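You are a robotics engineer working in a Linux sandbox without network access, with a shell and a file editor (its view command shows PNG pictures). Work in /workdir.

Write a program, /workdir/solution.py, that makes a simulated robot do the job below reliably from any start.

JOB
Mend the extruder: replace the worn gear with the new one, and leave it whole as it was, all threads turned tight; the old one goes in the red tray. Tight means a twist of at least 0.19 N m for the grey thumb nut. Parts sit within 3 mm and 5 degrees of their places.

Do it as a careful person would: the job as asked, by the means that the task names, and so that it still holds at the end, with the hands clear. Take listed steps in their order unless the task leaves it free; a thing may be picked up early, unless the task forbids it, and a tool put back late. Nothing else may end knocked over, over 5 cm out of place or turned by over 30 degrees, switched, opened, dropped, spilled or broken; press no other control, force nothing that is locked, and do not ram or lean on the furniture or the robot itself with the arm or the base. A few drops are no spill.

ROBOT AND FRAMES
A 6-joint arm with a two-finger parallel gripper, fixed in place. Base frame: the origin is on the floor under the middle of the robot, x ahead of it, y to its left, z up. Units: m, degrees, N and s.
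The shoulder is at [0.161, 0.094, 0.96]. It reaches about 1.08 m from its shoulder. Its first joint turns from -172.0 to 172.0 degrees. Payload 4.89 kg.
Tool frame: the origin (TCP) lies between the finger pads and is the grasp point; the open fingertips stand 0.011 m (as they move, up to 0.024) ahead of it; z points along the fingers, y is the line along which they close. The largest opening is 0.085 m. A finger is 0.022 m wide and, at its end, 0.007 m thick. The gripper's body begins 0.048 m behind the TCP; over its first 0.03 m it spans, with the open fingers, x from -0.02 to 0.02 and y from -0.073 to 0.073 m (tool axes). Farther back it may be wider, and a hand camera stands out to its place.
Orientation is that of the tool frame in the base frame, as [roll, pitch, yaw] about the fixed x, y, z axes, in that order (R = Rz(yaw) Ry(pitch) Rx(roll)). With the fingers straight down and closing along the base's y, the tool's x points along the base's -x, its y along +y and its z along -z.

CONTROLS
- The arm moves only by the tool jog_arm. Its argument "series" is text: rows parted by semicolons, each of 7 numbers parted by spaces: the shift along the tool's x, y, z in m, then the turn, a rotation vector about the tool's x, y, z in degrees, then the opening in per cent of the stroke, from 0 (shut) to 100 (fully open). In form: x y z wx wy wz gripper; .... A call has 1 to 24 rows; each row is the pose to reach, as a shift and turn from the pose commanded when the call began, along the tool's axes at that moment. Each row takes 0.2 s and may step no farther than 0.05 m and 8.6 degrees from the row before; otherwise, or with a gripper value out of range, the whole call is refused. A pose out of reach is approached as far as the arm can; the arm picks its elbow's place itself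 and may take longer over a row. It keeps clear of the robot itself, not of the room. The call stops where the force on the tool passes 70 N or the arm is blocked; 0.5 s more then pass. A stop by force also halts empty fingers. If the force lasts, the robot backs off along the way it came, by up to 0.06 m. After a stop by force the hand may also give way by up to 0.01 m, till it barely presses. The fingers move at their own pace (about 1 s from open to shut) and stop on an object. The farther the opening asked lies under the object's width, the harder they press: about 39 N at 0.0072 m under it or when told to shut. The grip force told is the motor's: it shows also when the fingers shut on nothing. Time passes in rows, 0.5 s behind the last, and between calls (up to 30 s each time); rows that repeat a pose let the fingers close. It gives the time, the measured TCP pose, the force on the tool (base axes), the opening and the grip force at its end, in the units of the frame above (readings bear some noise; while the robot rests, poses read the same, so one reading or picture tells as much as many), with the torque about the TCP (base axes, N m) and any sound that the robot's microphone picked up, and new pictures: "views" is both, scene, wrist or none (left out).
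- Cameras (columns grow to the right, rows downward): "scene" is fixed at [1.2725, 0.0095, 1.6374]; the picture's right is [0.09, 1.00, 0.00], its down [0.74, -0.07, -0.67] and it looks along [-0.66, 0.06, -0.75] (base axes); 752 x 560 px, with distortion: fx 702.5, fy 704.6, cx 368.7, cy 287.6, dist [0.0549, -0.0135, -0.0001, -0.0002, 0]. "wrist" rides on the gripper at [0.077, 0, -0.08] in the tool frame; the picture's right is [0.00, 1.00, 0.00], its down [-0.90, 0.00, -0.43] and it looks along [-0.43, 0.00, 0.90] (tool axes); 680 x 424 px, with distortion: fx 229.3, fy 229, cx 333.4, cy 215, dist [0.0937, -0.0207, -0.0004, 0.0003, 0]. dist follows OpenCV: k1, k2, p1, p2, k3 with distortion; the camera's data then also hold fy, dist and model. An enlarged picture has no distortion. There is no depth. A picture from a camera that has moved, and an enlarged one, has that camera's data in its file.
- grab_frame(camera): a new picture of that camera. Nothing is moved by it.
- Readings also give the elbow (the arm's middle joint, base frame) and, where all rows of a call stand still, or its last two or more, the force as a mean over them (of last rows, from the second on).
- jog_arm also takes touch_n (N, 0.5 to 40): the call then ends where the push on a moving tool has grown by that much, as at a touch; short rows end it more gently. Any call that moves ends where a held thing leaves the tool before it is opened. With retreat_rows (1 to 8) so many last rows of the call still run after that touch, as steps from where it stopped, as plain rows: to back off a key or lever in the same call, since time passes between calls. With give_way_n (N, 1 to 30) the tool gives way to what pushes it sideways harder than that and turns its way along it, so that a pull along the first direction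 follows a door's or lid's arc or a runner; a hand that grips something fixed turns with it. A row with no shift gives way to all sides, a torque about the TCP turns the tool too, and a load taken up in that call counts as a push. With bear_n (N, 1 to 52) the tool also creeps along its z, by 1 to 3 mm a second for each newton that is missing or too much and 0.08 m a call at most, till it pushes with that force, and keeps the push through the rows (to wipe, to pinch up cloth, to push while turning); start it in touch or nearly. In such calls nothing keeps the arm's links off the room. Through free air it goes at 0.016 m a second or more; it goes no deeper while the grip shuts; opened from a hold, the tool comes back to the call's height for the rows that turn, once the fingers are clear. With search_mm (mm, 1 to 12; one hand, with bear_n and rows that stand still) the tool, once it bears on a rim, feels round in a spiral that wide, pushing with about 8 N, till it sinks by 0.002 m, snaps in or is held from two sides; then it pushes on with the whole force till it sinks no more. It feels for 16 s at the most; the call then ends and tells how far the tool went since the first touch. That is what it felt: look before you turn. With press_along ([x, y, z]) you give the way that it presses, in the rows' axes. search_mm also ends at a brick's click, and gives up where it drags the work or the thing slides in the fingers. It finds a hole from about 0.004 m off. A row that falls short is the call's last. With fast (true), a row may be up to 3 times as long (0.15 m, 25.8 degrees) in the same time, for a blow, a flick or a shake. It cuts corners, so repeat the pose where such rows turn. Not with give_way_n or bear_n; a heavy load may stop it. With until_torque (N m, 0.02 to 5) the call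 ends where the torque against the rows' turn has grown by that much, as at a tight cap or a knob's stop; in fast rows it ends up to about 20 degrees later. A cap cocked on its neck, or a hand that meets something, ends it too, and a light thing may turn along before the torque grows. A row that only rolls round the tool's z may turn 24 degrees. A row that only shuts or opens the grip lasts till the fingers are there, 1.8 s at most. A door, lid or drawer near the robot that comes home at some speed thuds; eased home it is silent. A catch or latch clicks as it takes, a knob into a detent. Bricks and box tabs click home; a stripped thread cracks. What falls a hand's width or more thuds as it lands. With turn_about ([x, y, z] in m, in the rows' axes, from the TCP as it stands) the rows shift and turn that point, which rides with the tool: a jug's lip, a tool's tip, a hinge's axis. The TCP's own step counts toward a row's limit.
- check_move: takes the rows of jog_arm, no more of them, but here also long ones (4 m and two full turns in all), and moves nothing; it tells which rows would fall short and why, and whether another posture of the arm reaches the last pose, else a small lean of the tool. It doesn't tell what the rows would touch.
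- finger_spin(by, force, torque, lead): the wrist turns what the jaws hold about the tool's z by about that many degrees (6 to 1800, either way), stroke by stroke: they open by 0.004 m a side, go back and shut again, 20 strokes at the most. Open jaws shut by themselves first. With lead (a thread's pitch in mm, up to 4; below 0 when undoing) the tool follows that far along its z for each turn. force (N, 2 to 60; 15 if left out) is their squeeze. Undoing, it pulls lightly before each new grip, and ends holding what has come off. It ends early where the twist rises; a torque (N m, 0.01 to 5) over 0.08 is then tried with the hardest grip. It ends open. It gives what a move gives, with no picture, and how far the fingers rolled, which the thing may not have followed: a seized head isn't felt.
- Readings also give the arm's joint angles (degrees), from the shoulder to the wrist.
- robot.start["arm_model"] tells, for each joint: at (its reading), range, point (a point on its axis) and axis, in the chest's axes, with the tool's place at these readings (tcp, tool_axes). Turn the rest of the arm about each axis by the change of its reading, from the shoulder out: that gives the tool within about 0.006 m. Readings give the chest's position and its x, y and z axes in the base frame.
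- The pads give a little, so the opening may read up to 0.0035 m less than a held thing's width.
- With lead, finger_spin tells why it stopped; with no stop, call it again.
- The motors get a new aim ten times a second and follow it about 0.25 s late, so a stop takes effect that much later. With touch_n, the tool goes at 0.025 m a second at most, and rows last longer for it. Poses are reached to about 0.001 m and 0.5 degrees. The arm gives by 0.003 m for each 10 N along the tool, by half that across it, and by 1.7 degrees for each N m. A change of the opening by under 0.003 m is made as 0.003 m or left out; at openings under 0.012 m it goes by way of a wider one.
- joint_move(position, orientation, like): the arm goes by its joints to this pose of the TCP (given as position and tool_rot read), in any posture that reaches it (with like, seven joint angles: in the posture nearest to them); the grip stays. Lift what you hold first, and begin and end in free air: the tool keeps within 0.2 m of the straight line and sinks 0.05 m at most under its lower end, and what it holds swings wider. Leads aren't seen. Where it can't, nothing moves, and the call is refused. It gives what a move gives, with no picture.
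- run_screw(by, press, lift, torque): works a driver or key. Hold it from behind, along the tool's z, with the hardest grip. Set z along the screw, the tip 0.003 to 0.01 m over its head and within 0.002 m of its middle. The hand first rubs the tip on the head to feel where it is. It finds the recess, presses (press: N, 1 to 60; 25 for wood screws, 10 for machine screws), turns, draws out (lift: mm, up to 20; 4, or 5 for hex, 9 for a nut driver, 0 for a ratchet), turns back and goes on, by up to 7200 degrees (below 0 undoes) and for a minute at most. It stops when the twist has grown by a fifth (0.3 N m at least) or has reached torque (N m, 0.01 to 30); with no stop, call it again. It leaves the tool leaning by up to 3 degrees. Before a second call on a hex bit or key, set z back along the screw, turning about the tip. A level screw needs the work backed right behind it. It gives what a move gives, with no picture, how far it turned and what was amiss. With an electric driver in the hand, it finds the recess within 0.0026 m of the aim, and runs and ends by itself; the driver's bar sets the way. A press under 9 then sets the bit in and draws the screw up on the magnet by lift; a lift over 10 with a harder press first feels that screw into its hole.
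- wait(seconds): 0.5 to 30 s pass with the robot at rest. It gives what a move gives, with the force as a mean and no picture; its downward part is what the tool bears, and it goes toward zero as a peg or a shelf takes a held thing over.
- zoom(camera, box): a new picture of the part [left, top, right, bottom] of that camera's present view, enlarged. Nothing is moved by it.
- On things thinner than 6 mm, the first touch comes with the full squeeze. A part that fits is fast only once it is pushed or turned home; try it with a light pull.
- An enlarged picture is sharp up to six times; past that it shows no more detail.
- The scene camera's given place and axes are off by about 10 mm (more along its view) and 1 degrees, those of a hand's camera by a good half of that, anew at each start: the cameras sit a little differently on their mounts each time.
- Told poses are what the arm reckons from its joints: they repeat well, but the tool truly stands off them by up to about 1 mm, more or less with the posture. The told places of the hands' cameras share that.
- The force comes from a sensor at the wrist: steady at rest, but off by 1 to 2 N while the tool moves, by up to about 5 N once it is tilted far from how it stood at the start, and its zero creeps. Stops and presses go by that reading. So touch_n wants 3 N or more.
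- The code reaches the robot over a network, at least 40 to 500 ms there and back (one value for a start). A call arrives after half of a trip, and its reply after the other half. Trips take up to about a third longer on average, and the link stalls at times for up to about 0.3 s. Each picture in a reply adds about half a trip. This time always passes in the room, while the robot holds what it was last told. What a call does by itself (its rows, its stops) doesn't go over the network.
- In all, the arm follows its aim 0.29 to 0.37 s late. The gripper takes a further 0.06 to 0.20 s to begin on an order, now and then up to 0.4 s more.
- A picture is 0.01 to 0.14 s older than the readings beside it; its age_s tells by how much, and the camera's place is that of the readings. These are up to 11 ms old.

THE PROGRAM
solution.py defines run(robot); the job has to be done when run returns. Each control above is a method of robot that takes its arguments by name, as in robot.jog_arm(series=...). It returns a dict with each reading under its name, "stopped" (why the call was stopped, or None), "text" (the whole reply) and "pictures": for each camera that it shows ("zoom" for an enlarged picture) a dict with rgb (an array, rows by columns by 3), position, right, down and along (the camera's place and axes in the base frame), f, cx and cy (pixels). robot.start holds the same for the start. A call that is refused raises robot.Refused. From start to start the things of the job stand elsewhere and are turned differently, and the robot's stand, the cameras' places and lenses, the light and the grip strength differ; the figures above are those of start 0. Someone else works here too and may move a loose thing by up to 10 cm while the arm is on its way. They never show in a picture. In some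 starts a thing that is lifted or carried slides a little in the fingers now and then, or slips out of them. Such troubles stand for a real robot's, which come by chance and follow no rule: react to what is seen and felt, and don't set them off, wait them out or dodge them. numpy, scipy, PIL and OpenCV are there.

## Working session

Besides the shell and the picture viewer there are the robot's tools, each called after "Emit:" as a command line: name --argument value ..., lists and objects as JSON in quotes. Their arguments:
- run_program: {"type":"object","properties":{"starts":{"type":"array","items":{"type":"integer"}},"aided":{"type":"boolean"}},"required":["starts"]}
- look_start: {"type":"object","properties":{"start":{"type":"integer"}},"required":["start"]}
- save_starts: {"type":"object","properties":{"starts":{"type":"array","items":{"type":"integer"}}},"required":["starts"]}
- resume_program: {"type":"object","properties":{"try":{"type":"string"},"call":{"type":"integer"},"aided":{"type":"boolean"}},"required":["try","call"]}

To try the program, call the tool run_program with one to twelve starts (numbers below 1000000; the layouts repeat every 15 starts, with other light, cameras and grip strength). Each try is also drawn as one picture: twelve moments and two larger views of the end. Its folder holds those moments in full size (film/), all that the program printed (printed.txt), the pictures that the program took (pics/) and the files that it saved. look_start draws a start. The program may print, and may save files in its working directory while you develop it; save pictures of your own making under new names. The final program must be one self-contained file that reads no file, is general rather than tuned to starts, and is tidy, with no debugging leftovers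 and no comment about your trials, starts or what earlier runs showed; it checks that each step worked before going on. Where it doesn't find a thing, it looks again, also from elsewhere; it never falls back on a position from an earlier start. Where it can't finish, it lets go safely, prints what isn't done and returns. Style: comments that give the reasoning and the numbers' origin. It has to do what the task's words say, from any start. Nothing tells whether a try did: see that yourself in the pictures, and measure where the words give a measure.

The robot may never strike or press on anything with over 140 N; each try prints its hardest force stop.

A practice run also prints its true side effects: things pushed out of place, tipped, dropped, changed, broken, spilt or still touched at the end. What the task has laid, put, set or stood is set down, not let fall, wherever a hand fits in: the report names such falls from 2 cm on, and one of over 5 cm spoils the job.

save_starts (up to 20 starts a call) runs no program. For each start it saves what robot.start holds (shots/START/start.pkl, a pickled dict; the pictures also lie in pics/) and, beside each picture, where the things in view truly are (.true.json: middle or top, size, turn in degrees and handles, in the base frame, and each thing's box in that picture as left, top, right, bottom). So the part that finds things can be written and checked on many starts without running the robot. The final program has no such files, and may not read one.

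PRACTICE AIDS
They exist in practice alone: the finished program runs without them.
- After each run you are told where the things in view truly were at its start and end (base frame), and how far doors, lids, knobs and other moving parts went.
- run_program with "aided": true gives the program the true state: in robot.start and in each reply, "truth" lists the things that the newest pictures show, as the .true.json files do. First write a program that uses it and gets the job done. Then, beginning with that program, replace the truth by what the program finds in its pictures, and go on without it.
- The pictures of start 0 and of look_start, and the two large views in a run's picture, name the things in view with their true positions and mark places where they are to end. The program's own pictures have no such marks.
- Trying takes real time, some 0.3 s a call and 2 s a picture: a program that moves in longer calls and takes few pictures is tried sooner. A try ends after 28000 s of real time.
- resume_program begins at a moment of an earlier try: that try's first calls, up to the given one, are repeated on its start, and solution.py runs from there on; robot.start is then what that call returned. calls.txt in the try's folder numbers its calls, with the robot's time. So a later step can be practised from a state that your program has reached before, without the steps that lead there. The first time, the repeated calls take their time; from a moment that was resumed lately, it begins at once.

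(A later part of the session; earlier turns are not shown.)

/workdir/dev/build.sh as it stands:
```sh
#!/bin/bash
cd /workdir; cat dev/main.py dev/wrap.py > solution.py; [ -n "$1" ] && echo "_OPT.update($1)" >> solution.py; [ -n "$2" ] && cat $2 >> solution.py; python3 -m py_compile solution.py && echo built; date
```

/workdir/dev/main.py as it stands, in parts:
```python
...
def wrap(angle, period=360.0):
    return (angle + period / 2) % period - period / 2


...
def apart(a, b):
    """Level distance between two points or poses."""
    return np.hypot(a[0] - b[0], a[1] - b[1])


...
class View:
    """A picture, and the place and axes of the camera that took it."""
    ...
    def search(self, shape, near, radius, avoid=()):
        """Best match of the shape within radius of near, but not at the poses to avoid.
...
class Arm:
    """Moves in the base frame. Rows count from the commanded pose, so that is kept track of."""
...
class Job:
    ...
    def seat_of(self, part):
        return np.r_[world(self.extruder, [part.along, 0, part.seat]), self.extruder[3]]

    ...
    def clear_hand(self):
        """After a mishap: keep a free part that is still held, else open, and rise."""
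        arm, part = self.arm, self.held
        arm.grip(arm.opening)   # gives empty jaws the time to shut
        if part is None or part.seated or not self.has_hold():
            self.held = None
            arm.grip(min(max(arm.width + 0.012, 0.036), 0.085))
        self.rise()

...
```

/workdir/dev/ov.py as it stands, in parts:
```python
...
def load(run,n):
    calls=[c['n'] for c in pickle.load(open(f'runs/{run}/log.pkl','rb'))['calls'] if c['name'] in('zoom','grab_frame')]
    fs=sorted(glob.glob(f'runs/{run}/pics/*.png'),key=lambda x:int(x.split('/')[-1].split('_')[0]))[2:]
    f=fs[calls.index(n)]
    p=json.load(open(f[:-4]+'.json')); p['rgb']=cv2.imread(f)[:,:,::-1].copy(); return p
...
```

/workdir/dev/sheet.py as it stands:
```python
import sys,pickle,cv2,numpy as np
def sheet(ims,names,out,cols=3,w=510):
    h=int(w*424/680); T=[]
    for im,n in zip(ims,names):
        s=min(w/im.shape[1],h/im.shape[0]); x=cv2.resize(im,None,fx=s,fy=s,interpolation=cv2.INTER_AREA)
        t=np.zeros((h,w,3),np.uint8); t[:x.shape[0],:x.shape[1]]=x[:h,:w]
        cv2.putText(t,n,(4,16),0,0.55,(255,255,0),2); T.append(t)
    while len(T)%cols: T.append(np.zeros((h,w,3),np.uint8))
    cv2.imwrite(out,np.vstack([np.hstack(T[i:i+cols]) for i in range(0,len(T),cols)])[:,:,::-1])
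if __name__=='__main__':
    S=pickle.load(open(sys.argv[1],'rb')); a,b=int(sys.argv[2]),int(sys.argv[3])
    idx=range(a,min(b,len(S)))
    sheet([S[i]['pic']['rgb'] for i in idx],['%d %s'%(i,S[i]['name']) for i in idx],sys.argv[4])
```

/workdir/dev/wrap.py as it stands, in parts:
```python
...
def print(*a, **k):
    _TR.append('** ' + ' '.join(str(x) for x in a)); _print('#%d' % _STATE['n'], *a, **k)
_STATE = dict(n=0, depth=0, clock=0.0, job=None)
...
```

```bash
cd /workdir && sed -i 's/arm.grip(min(max(arm.width + 0.012, 0.036), 0.085))/arm.grip(min(max(arm.width + 0.006, 0.036), 0.085))/' dev/main.py && cat > dev/research.py <<'E'
"""re-run the search calls of runs with the present main.py"""
import sys,pickle
sys.path.insert(0,'dev')
from ov import *
want=sys.argv[1].split(',')
for run in sys.argv[2:]:
    log=pickle.load(open(f'runs/{run}/log.pkl','rb')); out=[]; cache={}
    for e in log['vision']:
        if e['fn']!='search' or e['shape'] not in want: continue
        if e['call'] not in cache:
            try: cache={e['call']:View(load(run,e['call']),e['eye'],e['axes'])}
            except Exception as x: continue
        p,s=cache[e['call']].search(getattr(main,e['shape']),*e['args'])
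        out.append('%d:%.2f>%.2f'%(e['call'],e['out'][1],s))
    print(run,' '.join(out))
E
cat dev/ov.py | head -30; python3 dev/research.py NUT 014_start130 014_start121
```

```text
"""overlay of traces:  python3 dev/ov.py run pic# pic# ... """
import sys,pickle,json,glob
sys.path.insert(0,'dev')
from main import *
import main
from sheet import sheet
def load(run,n):
    calls=[c['n'] for c in pickle.load(open(f'runs/{run}/log.pkl','rb'))['calls'] if c['name'] in('zoom','grab_frame')]
    fs=sorted(glob.glob(f'runs/{run}/pics/*.png'),key=lambda x:int(x.split('/')[-1].split('_')[0]))[2:]
    f=fs[calls.index(n)]
    p=json.load(open(f[:-4]+'.json')); p['rgb']=cv2.imread(f)[:,:,::-1].copy(); return p
def view(run,n,log=None):
    log=log or pickle.load(open(f'runs/{run}/log.pkl','rb')); e=[e for e in log['vision'] if e['call']==n]
    return (View(load(run,n),e[0]['eye'],e[0]['axes']) if e else View(load(run,n))),e
if __name__=='__main__':
    ims=[];names=[];run=None
    for a in sys.argv[1:]:
        if 'start' in a: run=a; log=pickle.load(open(f'runs/{run}/log.pkl','rb')); continue
        v,es=view(run,int(a),log); im=v.picture['rgb'].copy()
        for e in es:
            if e['fn']!='trace': continue
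            sh=getattr(main,e['shape']); pose=e['out'] if e['out'] is not None else e['args'][0]
            pts,n=sh.outline(local(pose,v.eye))
            for u in project(v.picture,v.eye,v.axes,world(pose,pts)): cv2.circle(im,tuple(int(round(x)) for x in u),1,(255,0,255) if e['out'] is None else (0,255,255),-1)
        ims.append(im); names.append(run[-7:]+' #'+a)
    sheet(ims,names,'pics/a.png',cols=3 if len(ims)>4 else 2,w=510 if len(ims)>4 else 680)
014_start130 4:1.00>1.00 4:1.00>1.00 7:1.00>1.00 7:1.00>1.00 11:1.00>1.00 11:1.00>1.00 14:1.00>1.00 14:1.00>1.00 16:1.00>1.00 16:1.00>1.00 19:1.00>1.00 19:1.00>1.00 23:1.00>0.99 23:1.00>1.00 26:1.00>1.00 26:1.00>0.99 29:1.00>1.00 29:1.00>1.00 44:1.00>1.00 98:1.00>1.00 309:1.00>1.00 312:0.98>0.98 316:0.99>0.99 322:0.54>0.03 324:0.32>0.00 322:0.53>0.03 324:0.32>0.00 322:0.54>0.03 324:0.33>0.00 322:0.55>0.03 324:0.33>0.00 322:0.54>0.03 324:0.29>0.00 322:0.53>0.03 324:0.05>0.00 322:0.54>0.03 324:0.00>0.00 322:0.55>0.03 324:0.00>-0.00 322:0.54>0.03 324:0.00>0.00 322:0.54>0.03 324:0.00>0.00 326:0.55>0.03 328:0.32>0.01 330:0.54>0.05 332:0.55>0.03 334:0.40>0.01 330:0.34>0.05 336:0.55>0.03 338:0.43>0.02 339:0.63>0.33 341:0.66>0.16 343:0.66>0.16 339:0.63>0.33 345:0.66>0.16 347:0.64>0.14 349:0.53>0.01 351:0.55>0.03 353:0.46>0.03 349:0.32>0.01 355:0.54>0.03 357:0.52>0.03 359:0.65>0.14 361:0.65>0.14 363:0.65>0.15 359:0.65>0.14 365:0.66>0.16 367:0.65>0.15 369:1.00>1.00 371:1.00>1.00 374:0.99>0.99 378:0.99>0.99 381:0.99>0.99 428:1.00>1.00 431:0.99>0.99 439:0.99>0.99 442:0.99>0.99
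014_start121 4:0.96>0.96 4:1.00>1.00 7:1.00>1.00 7:1.00>1.00 11:1.00>1.00 11:1.00>1.00 14:1.00>1.00 14:1.00>1.00 16:1.00>1.00 16:1.00>1.00 19:1.00>1.00 19:1.00>1.00 23:1.00>1.00 23:1.00>1.00 26:1.00>1.00 26:1.00>1.00 29:1.00>1.00 29:1.00>1.00 44:1.00>1.00 93:1.00>1.00 265:0.96>0.96 268:1.00>1.00 276:1.00>1.00 279:1.00>1.00 323:1.00>1.00 326:1.00>1.00 330:1.00>1.00 333:1.00>1.00
```

```bash
cd /workdir && cat > dev/x_angles.py <<'E'
_A = dict(on=False, zero=0, seq=[])
def _angle(job, nut):
    t = job.robot.grab_frame(camera='wrist')['truth']
    seat = job.seat_of(nut)
    n = min((x for x in t if 'thumb nut' in x['name']), key=lambda x: apart(x['centre'], seat), default=None)
    b = [x for x in t if 'bridge' in x['name']]
    if n is None or not b or apart(n['centre'], seat) > 0.01: return np.nan
    return n['yaw'] - b[0]['yaw']
_so = Job.screw_on
def _so2(self, nut):
    _A.update(zero=_angle(self, nut), seq=[], nut=nut)
    _so(self, nut)
    _A['on'] = False
    print('angles', nut.name, 'zero', _A['zero'], ' '.join(_A['seq']))
Job.screw_on = _so2
_ti = Job.tighten
def _ti2(self, nut):
    _A['on'] = True; _ti(self, nut)
Job.tighten = _ti2
_ro = Arm.roll
def _ro2(self, angle, lead=0.0, step=23.5, **until):
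    r = _ro(self, angle, lead, step, **until)
    if (_A['on'] and (step == 3 or self.stopped)):
        _A['seq'].append('%.0f:%.2f' % (wrap(_A['zero'] - _angle(_STATE['job'], _A['nut'])), self.twist))
    return r
Arm.roll = _ro2
_ji = Job.__init__
def _ji2(self, robot): _ji(self, robot); _STATE['job'] = self
Job.__init__ = _ji2
E
dev/build.sh "breakaway=True" dev/x_angles.py
```

```text
built
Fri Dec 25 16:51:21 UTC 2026
```

Emit:
run_program --starts '[140,141,142,143,144,145,146,147]' --aided true

```text
start 140: the program ran to its end; ended at 869 s after 484 calls; force stops 0; side effects: none; picture: runs/015_start140/film.png
truly, at the start (base frame, m): new gear middle [0.841, -0.196, 0.811], turned -35.0 degrees; blue bridge middle [0.82, -0.05, 0.891], turned -90.0 degrees; grey thumb nut middle [0.82, 0.004, 0.902], turned -90.0 degrees; grey thumb nut middle [0.82, -0.104, 0.902], turned -90.0 degrees; worn gear middle [0.82, -0.058, 0.869], turned -90.0 degrees; tray top [0.79, -0.345, 0.804], turned -90.0 degrees
truly, at the end (base frame, m): new gear middle [0.821, -0.057, 0.869], turned -78.0 degrees; ball bearing middle [0.821, -0.057, 0.884], turned -90.0 degrees; blue bridge middle [0.822, -0.049, 0.891], turned -91.0 degrees; grey thumb nut middle [0.822, 0.005, 0.903], turned 84.0 degrees; grey thumb nut middle [0.82, -0.103, 0.902], turned 94.0 degrees; worn gear middle [0.789, -0.345, 0.815], turned -85.0 degrees; tray top [0.79, -0.345, 0.804], turned -90.0 degrees; extruder middle [0.821, -0.049, 0.851], turned -91.0 degrees; grey printed cover middle [0.975, 0.01, 0.815], turned -90.0 degrees; extruder leaflet middle [0.804, 0.26, 0.8], turned -96.0 degrees; sanding block middle [0.99, -0.15, 0.815], turned -75.0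 degrees; green misprint middle [1.03, 0.095, 0.817], turned -90.0 degrees; purple misprint middle [1.01, 0.15, 0.818], turned -90.0 degrees
truly, parts that move: scrap mill crank turns from 0 (shut) to 360 (open) degrees: 0 at the start, 0 to 0 on the way, 0 at the end; brass insert of the orange mount slides from 0 (shut) to 10 (open) mm: 0 at the start, 0 to 0 on the way, 0 at the end; kitchen scale tare button slides from 0 (shut) to 2 (open) mm: -0 at the start, -0 to -0 on the way, -0 at the end
#326 angles second thumb nut zero 149.0 -4:-0.08 2:0.15 8:0.19 13:0.27 16:0.35 16:0.37
#352 first thumb nut: it has slid in the fingers
#424 angles first thumb nut zero 166.0 -4:-0.07 2:0.14 7:0.16 13:0.32 16:0.34
#451 breakaway first thumb nut 0.21 0.22 0.27 0.20 0.13 0.12 0.13 0.12 0.09 0.08 0.06 0.04 0.04 0.04
#479 breakaway second thumb nut 0.25 0.25 0.21 0.19 0.12 0.09 0.11 0.06 0.06 0.04 0.02 0.03 0.01 -0.01
#484 The new gear is in, both nuts are tight and the worn gear lies in the tray.
#484 END t=869 calls=484

start 141: the program ran to its end; ended at 756 s after 441 calls; force stops 0; side effects: none; picture: runs/015_start141/film.png
truly, at the start (base frame, m): new gear middle [0.764, -0.165, 0.811], turned -117.0 degrees; ball bearing middle [0.82, -0.008, 0.884], turned -90.0 degrees; blue bridge middle [0.82, 0.0, 0.891], turned -90.0 degrees; grey thumb nut middle [0.82, 0.054, 0.902], turned -90.0 degrees; grey thumb nut middle [0.82, -0.054, 0.902], turned -90.0 degrees; worn gear middle [0.82, -0.008, 0.869], turned -90.0 degrees; tray top [0.79, -0.295, 0.804], turned -90.0 degrees
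truly, at the end (base frame, m): new gear middle [0.82, -0.008, 0.869], turned -104.0 degrees; blue bridge middle [0.82, -0.001, 0.892], turned -90.0 degrees; grey thumb nut middle [0.82, 0.054, 0.903], turned 84.0 degrees; grey thumb nut middle [0.82, -0.054, 0.903], turned 86.0 degrees; worn gear middle [0.783, -0.29, 0.815], turned -97.0 degrees; tray top [0.79, -0.295, 0.804], turned -90.0 degrees; extruder middle [0.82, 0.0, 0.851], turned -90.0 degrees; extruder leaflet middle [0.78, 0.279, 0.8], turned -94.0 degrees; grey printed cover middle [0.975, 0.06, 0.815], turned -90.0 degrees; sanding block middle [0.99, -0.1, 0.815], turned -75.0 degrees; green misprint middle [1.03, 0.145, 0.817], turned -90.0 degrees; purple misprint middle [1.01, 0.2, 0.818], turned -90.0 degrees; red tray middle [0.79, -0.295, 0.81], turned -90.0 degrees
truly, parts that move: brass insert of the orange mount slides from 0 (shut) to 10 (open) mm: 0 at the start, 0 to 0 on the way, 0 at the end; kitchen scale tare button slides from 0 (shut) to 2 (open) mm: -0 at the start, -0 to -0 on the way, -0 at the end; brass insert of the blue mount slides from 0 (shut) to 10 (open) mm: 0 at the start, 0 to 0 on the way, 0 at the end
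#311 angles second thumb nut zero 148.0 -4:-0.11 2:0.08 7:0.12 13:0.30 15:0.37
#383 angles first thumb nut zero 151.0 -4:-0.12 1:0.14 7:0.20 10:0.22 10:0.14 13:0.29 16:0.35
#407 breakaway first thumb nut 0.23 0.25 0.22 0.17 0.16 0.10 0.09 0.06 0.05 0.05 0.05 0.03 0.03 0.04
#435 breakaway second thumb nut 0.30 0.18 0.19 0.17 0.11 0.10 0.10 0.08 0.05 0.04 0.03 0.03 -0.01 0.05
#441 The new gear is in, both nuts are tight and the worn gear lies in the tray.
#441 END t=756 calls=441

start 142: the program ran to its end; ended at 913 s after 461 calls; force stops 0; side effects: none; picture: runs/015_start142/film.png
truly, at the start (base frame, m): new gear middle [0.95, -0.254, 0.811], turned 155.0 degrees; blue bridge middle [0.87, 0.05, 0.891], turned -90.0 degrees; grey thumb nut middle [0.87, 0.104, 0.902], turned -90.0 degrees; grey thumb nut middle [0.87, -0.004, 0.902], turned -90.0 degrees; worn gear middle [0.87, 0.042, 0.869], turned -90.0 degrees; tray top [0.819, -0.14, 0.804], turned -99.0 degrees
truly, at the end (base frame, m): new gear middle [0.871, 0.042, 0.869], turned 178.0 degrees; blue bridge middle [0.871, 0.05, 0.892], turned -89.0 degrees; grey thumb nut middle [0.87, 0.104, 0.903], turned 86.0 degrees; grey thumb nut middle [0.872, -0.004, 0.903], turned 87.0 degrees; worn gear middle [0.818, -0.14, 0.815], turned -86.0 degrees; tray top [0.819, -0.14, 0.804], turned -99.0 degrees; extruder middle [0.871, 0.05, 0.851], turned -89.0 degrees; red tray middle [0.819, -0.14, 0.81], turned -99.0 degrees; grey printed cover middle [1.025, 0.11, 0.815], turned -90.0 degrees; sanding block middle [1.04, -0.05, 0.815], turned -75.0 degrees; extruder leaflet middle [0.884, 0.373, 0.8], turned -84.0 degrees; green misprint middle [1.08, 0.195, 0.817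], turned -90.0 degrees; purple misprint middle [1.06, 0.25, 0.818], turned -90.0 degrees
truly, parts that move: brass insert of the orange mount slides from 0 (shut) to 10 (open) mm: 0 at the start, 0 to 0 on the way, 0 at the end; kitchen scale tare button slides from 0 (shut) to 2 (open) mm: -0 at the start, -0 to -0 on the way, -0 at the end
#329 angles second thumb nut zero 148.0 -4:-0.12 2:0.17 8:0.21 14:0.32 16:0.34
#404 angles first thumb nut zero 153.0 -3:-0.09 3:0.10 9:0.20 12:0.25 12:0.13 14:0.29 16:0.34 18:0.32
#428 breakaway first thumb nut 0.30 0.25 0.20 0.17 0.12 0.10 0.09 0.07 0.05 0.04 0.03 0.02 0.02 0.01
#456 breakaway second thumb nut 0.30 0.21 0.22 0.17 0.15 0.12 0.10 0.07 0.05 0.07 0.04 0.03 0.03 0.03
#461 The new gear is in, both nuts are tight and the worn gear lies in the tray.
#461 END t=913 calls=461

start 143: the program ran to its end; ended at 809 s after 466 calls; force stops 0; side effects: none; picture: runs/015_start143/film.png
truly, at the start (base frame, m): new gear middle [0.746, -0.226, 0.811], turned -55.0 degrees; blue bridge middle [0.82, -0.05, 0.891], turned -90.0 degrees; grey thumb nut middle [0.82, 0.004, 0.902], turned -90.0 degrees; grey thumb nut middle [0.82, -0.104, 0.902], turned -90.0 degrees; worn gear middle [0.82, -0.058, 0.869], turned -90.0 degrees; tray top [0.79, -0.345, 0.804], turned -90.0 degrees; red tray middle [0.79, -0.345, 0.81], turned -90.0 degrees; extruder middle [0.82, -0.05, 0.851], turned -90.0 degrees
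truly, at the end (base frame, m): new gear middle [0.82, -0.058, 0.869], turned -36.0 degrees; blue bridge middle [0.82, -0.049, 0.892], turned -90.0 degrees; grey thumb nut middle [0.82, 0.004, 0.903], turned 86.0 degrees; grey thumb nut middle [0.821, -0.104, 0.903], turned 84.0 degrees; worn gear middle [0.788, -0.345, 0.815], turned -85.0 degrees; tray top [0.79, -0.345, 0.804], turned -90.0 degrees; extruder middle [0.82, -0.05, 0.851], turned -89.0 degrees; extruder leaflet middle [0.783, 0.232, 0.8], turned -93.0 degrees; grey printed cover middle [0.975, 0.01, 0.815], turned -90.0 degrees; sanding block middle [0.99, -0.15, 0.815], turned -75.0 degrees; green misprint middle [1.03, 0.095, 0.817], turned -90.0 degrees; purple misprint middle [1.01, 0.15, 0.818], turned -90.0 degrees
truly, parts that move: brass insert of the orange mount slides from 0 (shut) to 10 (open) mm: 0 at the start, 0 to 0 on the way, 0 at the end; brass insert of the blue mount slides from 0 (shut) to 10 (open) mm: 0 at the start, 0 to 0 on the way, 0 at the end; kitchen scale tare button slides from 0 (shut) to 2 (open) mm: -0 at the start, -0 to -0 on the way, -0 at the end
#339 angles second thumb nut zero 150.0 -6:-0.08 -1:0.13 5:0.19 11:0.28 13:0.32 13:0.25 13:0.15 14:0.29 15:0.36
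#407 angles first thumb nut zero 149.0 -4:-0.04 2:0.12 7:0.20 10:0.14 12:0.24 15:0.36 17:0.35
#433 breakaway first thumb nut 0.30 0.23 0.22 0.13 0.13 0.08 0.05 0.07 0.03 0.04 0.04 0.03 0.03 0.03
#461 breakaway second thumb nut 0.17 0.12 0.15 0.12 0.13 0.12 0.10 0.08 0.01 0.05 0.03 0.03 0.03 0.03
#466 The new gear is in, both nuts are tight and the worn gear lies in the tray.
#466 END t=809 calls=466

start 144: the program ran to its end; ended at 1044 s after 612 calls; force stops 0; side effects: none; picture: runs/015_start144/film.png
truly, at the start (base frame, m): new gear middle [0.819, -0.116, 0.811], turned -86.0 degrees; blue bridge middle [0.92, 0.05, 0.891], turned -90.0 degrees; grey thumb nut middle [0.92, 0.104, 0.902], turned -90.0 degrees; grey thumb nut middle [0.92, -0.004, 0.902], turned -90.0 degrees; worn gear middle [0.92, 0.042, 0.869], turned -90.0 degrees; tray top [0.978, -0.181, 0.804], turned 180.0 degrees
truly, at the end (base frame, m): new gear middle [0.922, 0.042, 0.869], turned -77.0 degrees; ball bearing middle [0.921, 0.042, 0.884], turned -74.0 degrees; blue bridge middle [0.922, 0.05, 0.892], turned -90.0 degrees; grey thumb nut middle [0.921, 0.104, 0.903], turned 87.0 degrees; grey thumb nut middle [0.921, -0.004, 0.903], turned 71.0 degrees; worn gear middle [0.981, -0.182, 0.815], turned -86.0 degrees; tray top [0.978, -0.181, 0.804], turned 180.0 degrees; extruder middle [0.921, 0.05, 0.851], turned -90.0 degrees; grey printed cover middle [1.075, 0.11, 0.815], turned -90.0 degrees; extruder leaflet middle [0.899, 0.351, 0.8], turned -94.0 degrees; sanding block middle [1.09, -0.05, 0.815], turned -75.0 degrees; red tray middle [0.978, -0.181, 0.81], turned 180.0 degrees; green misprint middle [1.13, 0.195, 0.817], turned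 -90.0 degrees; purple misprint middle [1.11, 0.25, 0.818], turned -90.0 degrees
truly, parts that move: kitchen scale tare button slides from 0 (shut) to 2 (open) mm: -0 at the start, -0 to -0 on the way, -0 at the end; brass insert of the blue mount slides from 0 (shut) to 10 (open) mm: 0 at the start, 0 to 0 on the way, 0 at the end; brass insert of the orange mount slides from 0 (shut) to 10 (open) mm: 0 at the start, 0 to 0 on the way, 0 at the end
#287 bridge: it met something too early
#300 bridge: it has slid in the fingers
#372 bridge: it does not go over its pin
#458 angles second thumb nut zero 151.0 -2:-0.14 3:0.15 9:0.23 12:0.29 15:0.31
#484 first thumb nut: it has slid in the fingers
#553 angles first thumb nut zero 136.0 -2:-0.11 4:0.14 9:0.22 13:0.29 16:0.28
#583 breakaway first thumb nut 0.28 0.22 0.16 0.15 0.12 0.10 0.08 0.05 0.04 -0.01 0.02 0.02 0.02 0.03
#607 breakaway second thumb nut 0.26 0.15 0.18 0.13 0.05 0.12 0.08 0.06 0.01 0.04 -0.01 0.04 0.01 0.03
#612 The new gear is in, both nuts are tight and the worn gear lies in the tray.
#612 END t=1044 calls=612

start 145: the program ran to its end; ended at 839 s after 449 calls; force stops 0; side effects: none; picture: runs/015_start145/film.png
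truly, at the start (base frame, m): new gear middle [0.903, -0.194, 0.811], turned -96.0 degrees; ball bearing middle [0.82, 0.042, 0.884], turned -90.0 degrees; blue bridge middle [0.82, 0.05, 0.891], turned -90.0 degrees; grey thumb nut middle [0.82, 0.104, 0.902], turned -90.0 degrees; grey thumb nut middle [0.82, -0.004, 0.902], turned -90.0 degrees; worn gear middle [0.82, 0.042, 0.869], turned -90.0 degrees; tray top [0.758, -0.119, 0.804], turned 151.0 degrees
truly, at the end (base frame, m): new gear middle [0.82, 0.042, 0.869], turned -76.0 degrees; blue bridge middle [0.819, 0.05, 0.892], turned -89.0 degrees; grey thumb nut middle [0.819, 0.104, 0.903], turned 87.0 degrees; grey thumb nut middle [0.82, -0.004, 0.903], turned 86.0 degrees; worn gear middle [0.757, -0.119, 0.815], turned -85.0 degrees; tray top [0.758, -0.119, 0.804], turned 151.0 degrees; extruder middle [0.82, 0.05, 0.851], turned -90.0 degrees; red tray middle [0.758, -0.119, 0.81], turned 151.0 degrees; grey printed cover middle [0.975, 0.11, 0.815], turned -90.0 degrees; extruder leaflet middle [0.782, 0.359, 0.8], turned -89.0 degrees; sanding block middle [0.99, -0.05, 0.815], turned -75.0 degrees; green misprint middle [1.03, 0.195, 0.817], turned -90.0 degrees; purple misprint middle [1.01, 0.25, 0.818], turned -90.0 degrees
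truly, parts that move: brass insert of the orange mount slides from 0 (shut) to 10 (open) mm: 0 at the start, 0 to 0 on the way, 0 at the end; kitchen scale tare button slides from 0 (shut) to 2 (open) mm: -0 at the start, -0 to -0 on the way, -0 at the end
#321 angles second thumb nut zero 149.0 -6:-0.09 0:0.13 6:0.19 11:0.30 14:0.36
#392 angles first thumb nut zero 151.0 -3:-0.10 2:0.16 8:0.13 12:0.25 12:0.20 12:0.27 14:0.32 16:0.36
#416 breakaway first thumb nut 0.25 0.14 0.21 0.14 0.13 0.10 0.07 0.05 0.04 0.02 0.01 0.01 0.00 -0.01
#444 breakaway second thumb nut 0.27 0.20 0.20 0.10 0.12 0.10 0.10 0.06 0.03 0.03 0.04 0.02 0.04 0.02
#449 The new gear is in, both nuts are tight and the worn gear lies in the tray.
#449 END t=839 calls=449

start 146: the program ran to its end; ended at 819 s after 451 calls; force stops 0; side effects: none; picture: runs/015_start146/film.png
truly, at the start (base frame, m): new gear middle [0.701, -0.126, 0.811], turned 30.0 degrees; blue bridge middle [0.77, 0.05, 0.891], turned -90.0 degrees; grey thumb nut middle [0.77, 0.104, 0.902], turned -90.0 degrees; grey thumb nut middle [0.77, -0.004, 0.902], turned -90.0 degrees; worn gear middle [0.77, 0.042, 0.869], turned -90.0 degrees; tray top [0.74, -0.245, 0.804], turned -90.0 degrees; extruder middle [0.77, 0.05, 0.851], turned -90.0 degrees
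truly, at the end (base frame, m): new gear middle [0.772, 0.041, 0.869], turned 43.0 degrees; blue bridge middle [0.772, 0.05, 0.892], turned -89.0 degrees; grey thumb nut middle [0.771, 0.104, 0.903], turned 84.0 degrees; grey thumb nut middle [0.772, -0.004, 0.903], turned 84.0 degrees; worn gear middle [0.733, -0.25, 0.815], turned -95.0 degrees; tray top [0.74, -0.245, 0.804], turned -90.0 degrees; extruder middle [0.772, 0.05, 0.851], turned -89.0 degrees; grey printed cover middle [0.925, 0.11, 0.815], turned -90.0 degrees; extruder leaflet middle [0.731, 0.365, 0.8], turned -90.0 degrees; sanding block middle [0.94, -0.05, 0.815], turned -75.0 degrees; green misprint middle [0.98, 0.195, 0.817], turned -90.0 degrees; purple misprint middle [0.96, 0.25, 0.818], turned -90.0 degrees; red tray middle [0.74, -0.245, 0.81], turned -90.0 degrees
truly, parts that move: brass insert of the orange mount slides from 0 (shut) to 10 (open) mm: 0 at the start, 0 to 0 on the way, 0 at the end; brass insert of the blue mount slides from 0 (shut) to 10 (open) mm: 0 at the start, 0 to 0 on the way, 0 at the end; kitchen scale tare button slides from 0 (shut) to 2 (open) mm: -0 at the start, -0 to -0 on the way, -0 at the end; scrap mill crank turns from 0 (shut) to 360 (open) degrees: 0 at the start, 0 to 0 on the way, 0 at the end
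#328 angles second thumb nut zero 148.0 -4:-0.08 2:0.13 8:0.23 13:0.28 15:0.39 18:0.38
#398 angles first thumb nut zero 148.0 -4:-0.06 2:0.18 8:0.26 11:0.22 17:0.37 18:0.39
#422 breakaway first thumb nut 0.23 0.22 0.13 0.12 0.10 0.09 0.10 0.05 0.02 0.02 0.04 0.04 0.02 0.02
#446 breakaway second thumb nut 0.33 0.18 0.22 0.19 0.16 0.11 0.12 0.03 0.03 0.06 0.02 0.03 0.01 0.03
#451 The new gear is in, both nuts are tight and the worn gear lies in the tray.
#451 END t=819 calls=451

start 147: the program ran to its end; ended at 920 s after 476 calls; force stops 0; side effects: none; picture: runs/015_start147/film.png
truly, at the start (base frame, m): new gear middle [0.85, -0.146, 0.811], turned -144.0 degrees; blue bridge middle [0.82, 0.0, 0.891], turned -90.0 degrees; grey thumb nut middle [0.82, 0.054, 0.902], turned -90.0 degrees; grey thumb nut middle [0.82, -0.054, 0.902], turned -90.0 degrees; worn gear middle [0.82, -0.008, 0.869], turned -90.0 degrees; tray top [0.79, -0.295, 0.804], turned -90.0 degrees; red tray middle [0.79, -0.295, 0.81], turned -90.0 degrees; extruder middle [0.82, 0.0, 0.851], turned -90.0 degrees
truly, at the end (base frame, m): new gear middle [0.82, -0.007, 0.869], turned 165.0 degrees; blue bridge middle [0.82, 0.001, 0.892], turned -90.0 degrees; grey thumb nut middle [0.82, 0.054, 0.903], turned 87.0 degrees; grey thumb nut middle [0.82, -0.054, 0.903], turned 84.0 degrees; worn gear middle [0.789, -0.295, 0.815], turned -97.0 degrees; tray top [0.79, -0.295, 0.804], turned -90.0 degrees; extruder middle [0.82, 0.0, 0.851], turned -90.0 degrees; grey printed cover middle [0.975, 0.06, 0.815], turned -90.0 degrees; extruder leaflet middle [0.847, 0.311, 0.8], turned -89.0 degrees; sanding block middle [0.99, -0.1, 0.815], turned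 -75.0 degrees; green misprint middle [1.03, 0.145, 0.817], turned -90.0 degrees; purple misprint middle [1.01, 0.2, 0.818], turned -90.0 degrees; red tray middle [0.79, -0.295, 0.81], turned -90.0 degrees
truly, parts that move: brass insert of the orange mount slides from 0 (shut) to 10 (open) mm: 0 at the start, 0 to 0 on the way, 0 at the end; brass insert of the blue mount slides from 0 (shut) to 10 (open) mm: 0 at the start, 0 to 0 on the way, 0 at the end; kitchen scale tare button slides from 0 (shut) to 2 (open) mm: -0 at the start, -0 to -0 on the way, -0 at the end
#345 angles second thumb nut zero 155.0 -3:-0.11 3:0.14 9:0.23 10:0.19 11:0.27 13:0.28 15:0.34 18:0.39
#419 angles first thumb nut zero 150.0 -1:-0.12 4:0.09 10:0.24 13:0.27 14:0.27 15:0.22 15:0.14 16:0.31 19:0.37
#443 breakaway first thumb nut 0.30 0.21 0.23 0.18 0.14 0.11 0.10 0.05 0.06 0.01 0.03 0.04 0.03 0.03
#471 breakaway second thumb nut 0.31 0.22 0.21 0.21 0.16 0.15 0.08 0.11 0.08 0.06 0.05 0.05 0.05 0.04
#476 The new gear is in, both nuts are tight and the worn gear lies in the tray.
#476 END t=920 calls=476
```

```bash
cd /workdir && grep -B12 -A3 'has slid' runs/015_start140/trace.txt | cut -c1-190; echo; grep -n -e '> fit' -e '> park' -e '\*\*' runs/015_start144/trace.txt | cut -c1-100
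```

```text
    < close_look  -> [0.7204 -0.1082 0.8000 0.0000]
  > close_look first thumb nut [0.8201 -0.1033 0.9336 8.9991] 0.0040  [#343 t=638]
   < search NUT [0.8201 -0.1033 0.9336 8.9991] 0.0040 () -> ([0.8226 -0.1033 0.9336 0.0000],0.9942) pic#344
   < trace NUT [0.8226 -0.1033 0.9336 0.0000] 0.0023 -> [0.8226 -0.1033 0.9336 0.0000] q=(48, 24.0, 0.15) pic#344
  < close_look  -> [0.8226 -0.1033 0.9336 0.0000]
  > free_spot first thumb nut  [#344 t=638]
   < best_grip first thumb nut [0.7204 -0.1086 0.8000 -90.2710] view -> (-9.3300,0)
  < free_spot  -> [0.7204 -0.1086 0.8000 -9.3300]
  > set_down [0.7204 -0.1086 0.8000 -9.3300]  [#346 t=640]
   < feel 0.8339 3 -> False p=[0.7207 -0.1082 0.8334] tw=0.03 w=0.0253 j6=-12 
   < feel 0.8009 3 -> True p=[0.7202 -0.1082 0.8237] tw=0.04 w=0.0253 j6=-12 stopped in row 7: the force on the tool changed by
   > let_go   [#350 t=648]
** first thumb nut: it has slid in the fingers
 > clear_hand   [#352 t=651]
 > hunt first thumb nut  [#354 t=654]
  > triangulate first thumb nut [0.7204 -0.1085 0.9600]  [#354 t=654]

58: > park first thumb nut  [#37 t=58]
101: > park second thumb nut  [#87 t=171]
144: > park bridge  [#137 t=280]
161: > park ball bearing  [#158 t=313]
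206: > fit new gear  [#196 t=368]
236: > fit ball bearing  [#219 t=400]
268: > fit bridge  [#238 t=424]
313:** bridge: it met something too early
315: > fit bridge  [#289 t=507]
327:** bridge: it has slid in the fingers
353: > fit bridge  [#306 t=541]
400:** bridge: it does not go over its pin
426: > fit bridge  [#378 t=654]
455: > fit second thumb nut  [#399 t=687]
510:** angles second thumb nut zero 151.0 -2:-0.14 3:0.15 9:0.23 12:0.29 15:0.31
513: > fit first thumb nut  [#460 t=807]
543:** first thumb nut: it has slid in the fingers
569: > fit first thumb nut  [#490 t=851]
624:** angles first thumb nut zero 136.0 -2:-0.11 4:0.14 9:0.22 13:0.29 16:0.28
647:** breakaway first thumb nut 0.28 0.22 0.16 0.15 0.12 0.10 0.08 0.05 0.04 -0.01 0.02 0.02 0.02 0
667:** breakaway second thumb nut 0.26 0.15 0.18 0.13 0.05 0.12 0.08 0.06 0.01 0.04 -0.01 0.04 0.01 
670:** The new gear is in, both nuts are tight and the worn gear lies in the tray.
671:** END t=1044 calls=612
```

```bash
cd /workdir && sed -n 268,454p runs/015_start144/trace.txt | grep -v '< search' | cut -c1-170
```

```text
 > fit bridge  [#238 t=424]
  > take bridge  [#238 t=424]
   > pick_up bridge  [#238 t=424]
    > locate bridge BRIDGE [0.7662 0.1126 0.7999 90.0028] ()  [#238 t=424]
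     < trace BRIDGE [0.7667 0.1130 0.7999 -90.0000] 0.0095 -> [0.7662 0.1128 0.7999 -90.0509] q=(72, 12.0, 0.04) pic#240
    < locate  -> ([0.7662 0.1128 0.7999 89.9491],view)
    < best_grip bridge [0.7662 0.1128 0.7999 89.9491] view -> (89.9491,0.0240)
    > close_look bridge [0.7662 0.1128 0.7999 89.9491] 0.0080  [#242 t=435]
     < trace BRIDGE [0.7662 0.1128 0.7999 89.9491] 0.0080 -> [0.7662 0.1128 0.7999 89.8188] q=(72, 12.0, -0.01) pic#243
    < close_look  -> [0.7662 0.1128 0.7999 89.8188]
    > close_on bridge 89.8188 0.0000 0.0240  [#243 t=435]
     < settle [0.7663 0.1368 0.8357] 89.8188 0.0000 -> None miss=[0.4433 0.1807 0.0693]
     < feel 0.8247 4 -> False p=[0.7666 0.1370 0.8245] tw=-0.01 w=0.0403 j6=-90 
    > close_look bridge [0.7662 0.1128 0.7999 89.8188] 0.0040  [#248 t=442]
     < trace BRIDGE [0.7662 0.1128 0.7999 89.8188] 0.0040 -> [0.7664 0.1128 0.7999 89.5980] q=(63, 12.0, -0.02) pic#249
    < close_look  -> [0.7664 0.1128 0.7999 89.5980]
  > close_look bridge [0.9203 0.0508 0.9351 -90.1020] 0.0040  [#252 t=450]
   < trace BRIDGE [0.9203 0.0508 0.9351 -90.1020] 0.0040 -> [0.9203 0.0509 0.9351 -90.3297] q=(42, 6.3, -0.27) pic#253
  < close_look  -> [0.9203 0.0509 0.9351 -90.3297]
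  > sight_extruder   [#253 t=450]
   < trace DECK [0.9201 0.0508 0.7999 -89.9764] 0.0040 -> [0.9201 0.0509 0.7999 -90.0215] q=(58, 9.8, 0.07) pic#254
  > thread_on bridge [0.9202 0.0266 0.9116] -89.5918  [#254 t=450]
   < settle [0.9202 0.0266 0.9316] -89.5918 0.0000 -> None miss=[0.4754 -0.1252 -0.5423]
   < feel 0.9076 5 -> True p=[0.9206 0.0268 0.9186] tw=-0.03 w=0.0279 j6=82 stopped in row 11: the force on the tool changed b
   < settle [0.9202 0.0266 0.9316] -89.5918 0.0000 -> None miss=[0.1754 -0.0252 -0.5423]
   < feel 0.9076 5 -> True p=[0.9204 0.0267 0.9179] tw=-0.02 w=0.0279 j6=82 stopped in row 11: the force on the tool changed b
   < settle [0.9211 0.0266 0.9316] -89.5918 0.0000 -> None miss=[-0.3246 -0.3252 -0.4423]
   < feel 0.9076 5 -> True p=[0.9207 0.0266 0.9175] tw=-0.02 w=0.0279 j6=82 stopped in row 11: the force on the tool changed b
   < settle [0.9193 0.0266 0.9316] -89.5918 0.0000 -> None miss=[-0.0246 -0.4252 0.6577]
   < feel 0.9076 5 -> True p=[0.9196 0.0265 0.9175] tw=-0.02 w=0.0279 j6=82 stopped in row 11: the force on the tool changed b
   < settle [0.9207 0.0274 0.9316] -89.5918 0.0000 -> None miss=[-0.2746 -0.1046 -0.6423]
   < feel 0.9076 5 -> True p=[0.9206 0.0270 0.9175] tw=0.00 w=0.0279 j6=82 stopped in row 11: the force on the tool changed b
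   < settle [0.9198 0.0258 0.9316] -89.5918 0.0000 -> None miss=[0.0254 0.1542 -0.1423]
   < feel 0.9076 5 -> True p=[0.9201 0.0260 0.9169] tw=-0.03 w=0.0279 j6=82 stopped in row 12: the force on the tool changed b
   < settle [0.9198 0.0274 0.9316] -89.5918 0.0000 -> None miss=[0.1254 -0.4046 -0.3423]
   < feel 0.9076 5 -> True p=[0.9201 0.0271 0.9170] tw=-0.02 w=0.0279 j6=82 stopped in row 11: the force on the tool changed b
   < settle [0.9207 0.0258 0.9316] -89.5918 0.0000 -> None miss=[0.3254 0.2542 -0.3423]
   < feel 0.9076 5 -> True p=[0.9207 0.0259 0.9168] tw=-0.02 w=0.0279 j6=82 stopped in row 11: the force on the tool changed b
  < thread_on  -> False
  > free_spot bridge  [#281 t=492]
   < best_grip bridge [0.8081 -0.1211 0.7999 -90.0215] view -> (89.9785,0)
  < free_spot  -> [0.8081 -0.1211 0.7999 89.9785]
  > set_down [0.8081 -0.1211 0.7999 89.9785]  [#284 t=497]
   < feel 0.8326 3 -> True p=[0.8088 -0.0975 0.8366] tw=-0.01 w=0.0279 j6=-107 stopped in row 5: the force on the tool changed by
** bridge: it met something too early
 > clear_hand   [#287 t=504]
 > fit bridge  [#289 t=507]
  > take bridge  [#289 t=507]
  > close_look bridge [0.9199 0.0509 0.9226 -89.7299] 0.0040  [#291 t=514]
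   < trace BRIDGE [0.9199 0.0509 0.9226 -89.7299] 0.0040 -> [0.9210 0.0507 0.9226 -88.2408] q=(46, 12.0, 0.04) pic#292
  < close_look  -> [0.9210 0.0507 0.9226 -88.2408]
  > free_spot bridge  [#292 t=514]
   < best_grip bridge [0.8081 -0.1211 0.7999 -90.0215] view -> (89.9785,0)
  < free_spot  -> [0.8081 -0.1211 0.7999 89.9785]
  > set_down [0.8081 -0.1211 0.7999 89.9785]  [#294 t=517]
   < feel 0.8446 3 -> False p=[0.8085 -0.0966 0.8446] tw=-0.01 w=0.0279 j6=-107 
   < feel 0.8116 3 -> True p=[0.8089 -0.0968 0.8361] tw=0.00 w=0.0279 j6=-107 stopped in row 7: the force on the tool changed by
   > let_go   [#298 t=526]
** bridge: it has slid in the fingers
 > clear_hand   [#300 t=529]
 > hunt bridge  [#302 t=532]
  > triangulate bridge [0.8082 -0.0968 0.9599]  [#302 t=532]
  < triangulate  -> [0.8074 -0.1176 0.8024 -90.0000]
 < hunt  -> None pose=[0.8074 -0.1176 0.7999 -90.0000] seated=False
 > fit bridge  [#306 t=541]
  > take bridge  [#306 t=541]
   > pick_up bridge  [#306 t=541]
    > locate bridge BRIDGE [0.8074 -0.1176 0.7999 -90.0000] ()  [#306 t=541]
     < trace BRIDGE [0.8079 -0.1197 0.7999 -90.0000] 0.0095 -> [0.8083 -0.1200 0.7999 -90.2676] q=(72, 12.0, 0.04) pic#308
    < locate  -> ([0.8083 -0.1200 0.7999 89.7324],view)
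    < best_grip bridge [0.8083 -0.1200 0.7999 89.7324] view -> (-90.2676,0)
    > close_look bridge [0.8083 -0.1200 0.7999 89.7324] 0.0080  [#310 t=556]
     < trace BRIDGE [0.8083 -0.1200 0.7999 89.7324] 0.0080 -> [0.8087 -0.1203 0.7999 89.7770] q=(72, 12.0, -0.07) pic#311
    < close_look  -> [0.8087 -0.1203 0.7999 89.7770]
    > close_on bridge -90.2230 0.0000 0  [#311 t=556]
     < settle [0.8087 -0.1203 0.8357] -90.2230 0.0000 -> None miss=[0.7291 -0.0836 0.0693]
     < feel 0.8247 4 -> False p=[0.8094 -0.1204 0.8252] tw=0.00 w=0.0397 j6=71 
    > close_look bridge [0.8087 -0.1203 0.7999 89.7770] 0.0040  [#318 t=564]
     < trace BRIDGE [0.8087 -0.1203 0.7999 89.7770] 0.0040 -> [0.8093 -0.1204 0.7999 89.6599] q=(68, 12.0, -0.1) pic#319
    < close_look  -> [0.8093 -0.1204 0.7999 89.6599]
  > close_look bridge [0.9201 0.0513 0.9346 269.9595] 0.0040  [#322 t=572]
   < trace BRIDGE [0.9201 0.0513 0.9346 269.9595] 0.0040 -> [0.9202 0.0514 0.9346 269.9822] q=(63, 12.0, -0.1) pic#323
  < close_look  -> [0.9202 0.0514 0.9346 269.9822]
  > sight_extruder   [#323 t=572]
   < trace DECK [0.9201 0.0509 0.7999 -90.0215] 0.0040 -> [0.9202 0.0508 0.7999 -90.0232] q=(64, 17.7, 0.09) pic#324
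  > thread_on bridge [0.9202 0.0508 0.9122] 90.0942  [#324 t=572]
   < settle [0.9202 0.0508 0.9322] 90.0942 0.0000 -> None miss=[-0.2112 0.2704 -0.1997]
   < feel 0.9082 5 -> True p=[0.9205 0.0509 0.9163] tw=-0.01 w=0.0279 j6=-96 stopped in row 12: the force on the tool changed b
   < settle [0.9202 0.0508 0.9322] 90.0942 0.0000 -> None miss=[0.3888 0.2704 0.1003]
   < feel 0.9082 5 -> True p=[0.9209 0.0511 0.9164] tw=0.00 w=0.0279 j6=-96 stopped in row 12: the force on the tool changed b
   < settle [0.9211 0.0508 0.9322] 90.0942 0.0000 -> None miss=[0.8888 -0.4296 0.4003]
   < feel 0.9082 5 -> True p=[0.9209 0.0507 0.9164] tw=0.00 w=0.0279 j6=-96 stopped in row 12: the force on the tool changed b
   < settle [0.9193 0.0508 0.9322] 90.0942 0.0000 -> None miss=[0.7888 -0.4296 -0.2997]
   < feel 0.9082 5 -> True p=[0.9196 0.0503 0.9165] tw=-0.02 w=0.0279 j6=-96 stopped in row 12: the force on the tool changed b
   < settle [0.9207 0.0516 0.9322] 90.0942 0.0000 -> None miss=[0.3388 -0.2090 -0.4997]
   < feel 0.9082 5 -> True p=[0.9208 0.0514 0.9164] tw=-0.01 w=0.0279 j6=-96 stopped in row 12: the force on the tool changed b
   < settle [0.9198 0.0501 0.9322] 90.0942 0.0000 -> None miss=[0.4388 0.1498 -0.2997]
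   < feel 0.9082 5 -> True p=[0.9202 0.0501 0.9164] tw=-0.02 w=0.0279 j6=-96 stopped in row 12: the force on the tool changed b
   < settle [0.9198 0.0516 0.9322] 90.0942 0.0000 -> None miss=[0.2388 -0.1090 -0.2997]
   < feel 0.9082 5 -> True p=[0.9201 0.0513 0.9164] tw=0.00 w=0.0279 j6=-96 stopped in row 12: the force on the tool changed b
   < settle [0.9207 0.0501 0.9322] 90.0942 0.0000 -> None miss=[0.6388 -0.6502 0.2003]
   < feel 0.9082 5 -> True p=[0.9208 0.0500 0.9304] tw=-0.02 w=0.0279 j6=-96 stopped in row 4: the force on the tool changed by
  < thread_on  -> False
  > free_spot bridge  [#363 t=627]
   < best_grip bridge [0.7662 0.1128 0.7999 -90.0232] view -> (89.9768,0)
  < free_spot  -> [0.7662 0.1128 0.7999 89.9768]
  > set_down [0.7662 0.1128 0.7999 89.9768]  [#366 t=631]
   < feel 0.8332 3 -> False p=[0.7663 0.1128 0.8336] tw=-0.02 w=0.0279 j6=-91 
   < feel 0.8002 3 -> True p=[0.7667 0.1129 0.8289] tw=-0.04 w=0.0279 j6=-92 stopped in row 5: the force on the tool changed by
   > let_go   [#370 t=640]
** bridge: it does not go over its pin
 > clear_hand   [#372 t=643]
 > hunt bridge  [#374 t=646]
  > triangulate bridge [0.7662 0.1128 0.9599]  [#374 t=646]
  < triangulate  -> [0.7656 0.1128 0.8014 -90.0000]
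 < hunt  -> None pose=[0.7656 0.1128 0.7999 -90.0000] seated=False
 > fit bridge  [#378 t=654]
  > take bridge  [#378 t=654]
   > pick_up bridge  [#378 t=654]
    > locate bridge BRIDGE [0.7656 0.1128 0.7999 -90.0000] ()  [#378 t=654]
     < trace BRIDGE [0.7660 0.1133 0.7999 -90.0000] 0.0095 -> [0.7665 0.1126 0.7999 -90.0693] q=(72, 12.0, 0.04) pic#380
    < locate  -> ([0.7665 0.1126 0.7999 -90.0693],view)
    < best_grip bridge [0.7665 0.1126 0.7999 -90.0693] view -> (89.9307,-0.0240)
    > close_look bridge [0.7665 0.1126 0.7999 -90.0693] 0.0080  [#382 t=669]
     < trace BRIDGE [0.7665 0.1126 0.7999 -90.0693] 0.0080 -> [0.7663 0.1126 0.7999 -90.2421] q=(72, 12.0, 0.0) pic#383
    < close_look  -> [0.7663 0.1126 0.7999 -90.2421]
    > close_on bridge 89.7579 0.0000 -0.0240  [#383 t=669]
     < settle [0.7664 0.1366 0.8357] 89.7579 0.0000 -> None miss=[0.3612 0.0432 0.3693]
     < feel 0.8247 4 -> False p=[0.7668 0.1367 0.8244] tw=-0.01 w=0.0400 j6=-90 
    > close_look bridge [0.7663 0.1126 0.7999 -90.2421] 0.0040  [#386 t=673]
     < trace BRIDGE [0.7663 0.1126 0.7999 -90.2421] 0.0040 -> [0.7665 0.1127 0.7999 -90.1970] q=(64, 12.0, -0.01) pic#387
    < close_look  -> [0.7665 0.1127 0.7999 -90.1970]
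  > close_look bridge [0.9205 0.0509 0.9356 269.8031] 0.0040  [#389 t=677]
   < trace BRIDGE [0.9205 0.0509 0.9356 269.8031] 0.0040 -> [0.9206 0.0509 0.9356 269.7820] q=(59, 10.1, -0.05) pic#390
  < close_look  -> [0.9206 0.0509 0.9356 269.7820]
  > sight_extruder   [#390 t=677]
   < trace DECK [0.9202 0.0508 0.7999 -90.0232] 0.0040 -> [0.9201 0.0511 0.7999 -89.9519] q=(55, 7.8, 0.15) pic#391
  > thread_on bridge [0.9200 0.0751 0.9115] 90.1661  [#391 t=677]
   < settle [0.9200 0.0751 0.9315] 90.1661 0.0000 -> None miss=[0.4003 -0.3250 -0.1420]
   < feel 0.9075 5 -> True p=[0.9206 0.0747 0.9118] tw=-0.01 w=0.0279 j6=-94 stopped in row 13: the force on the tool changed b
  < thread_on  -> True
  > let_go   [#396 t=685]
> carry_out fit second thumb nut  [#399 t=687]
```

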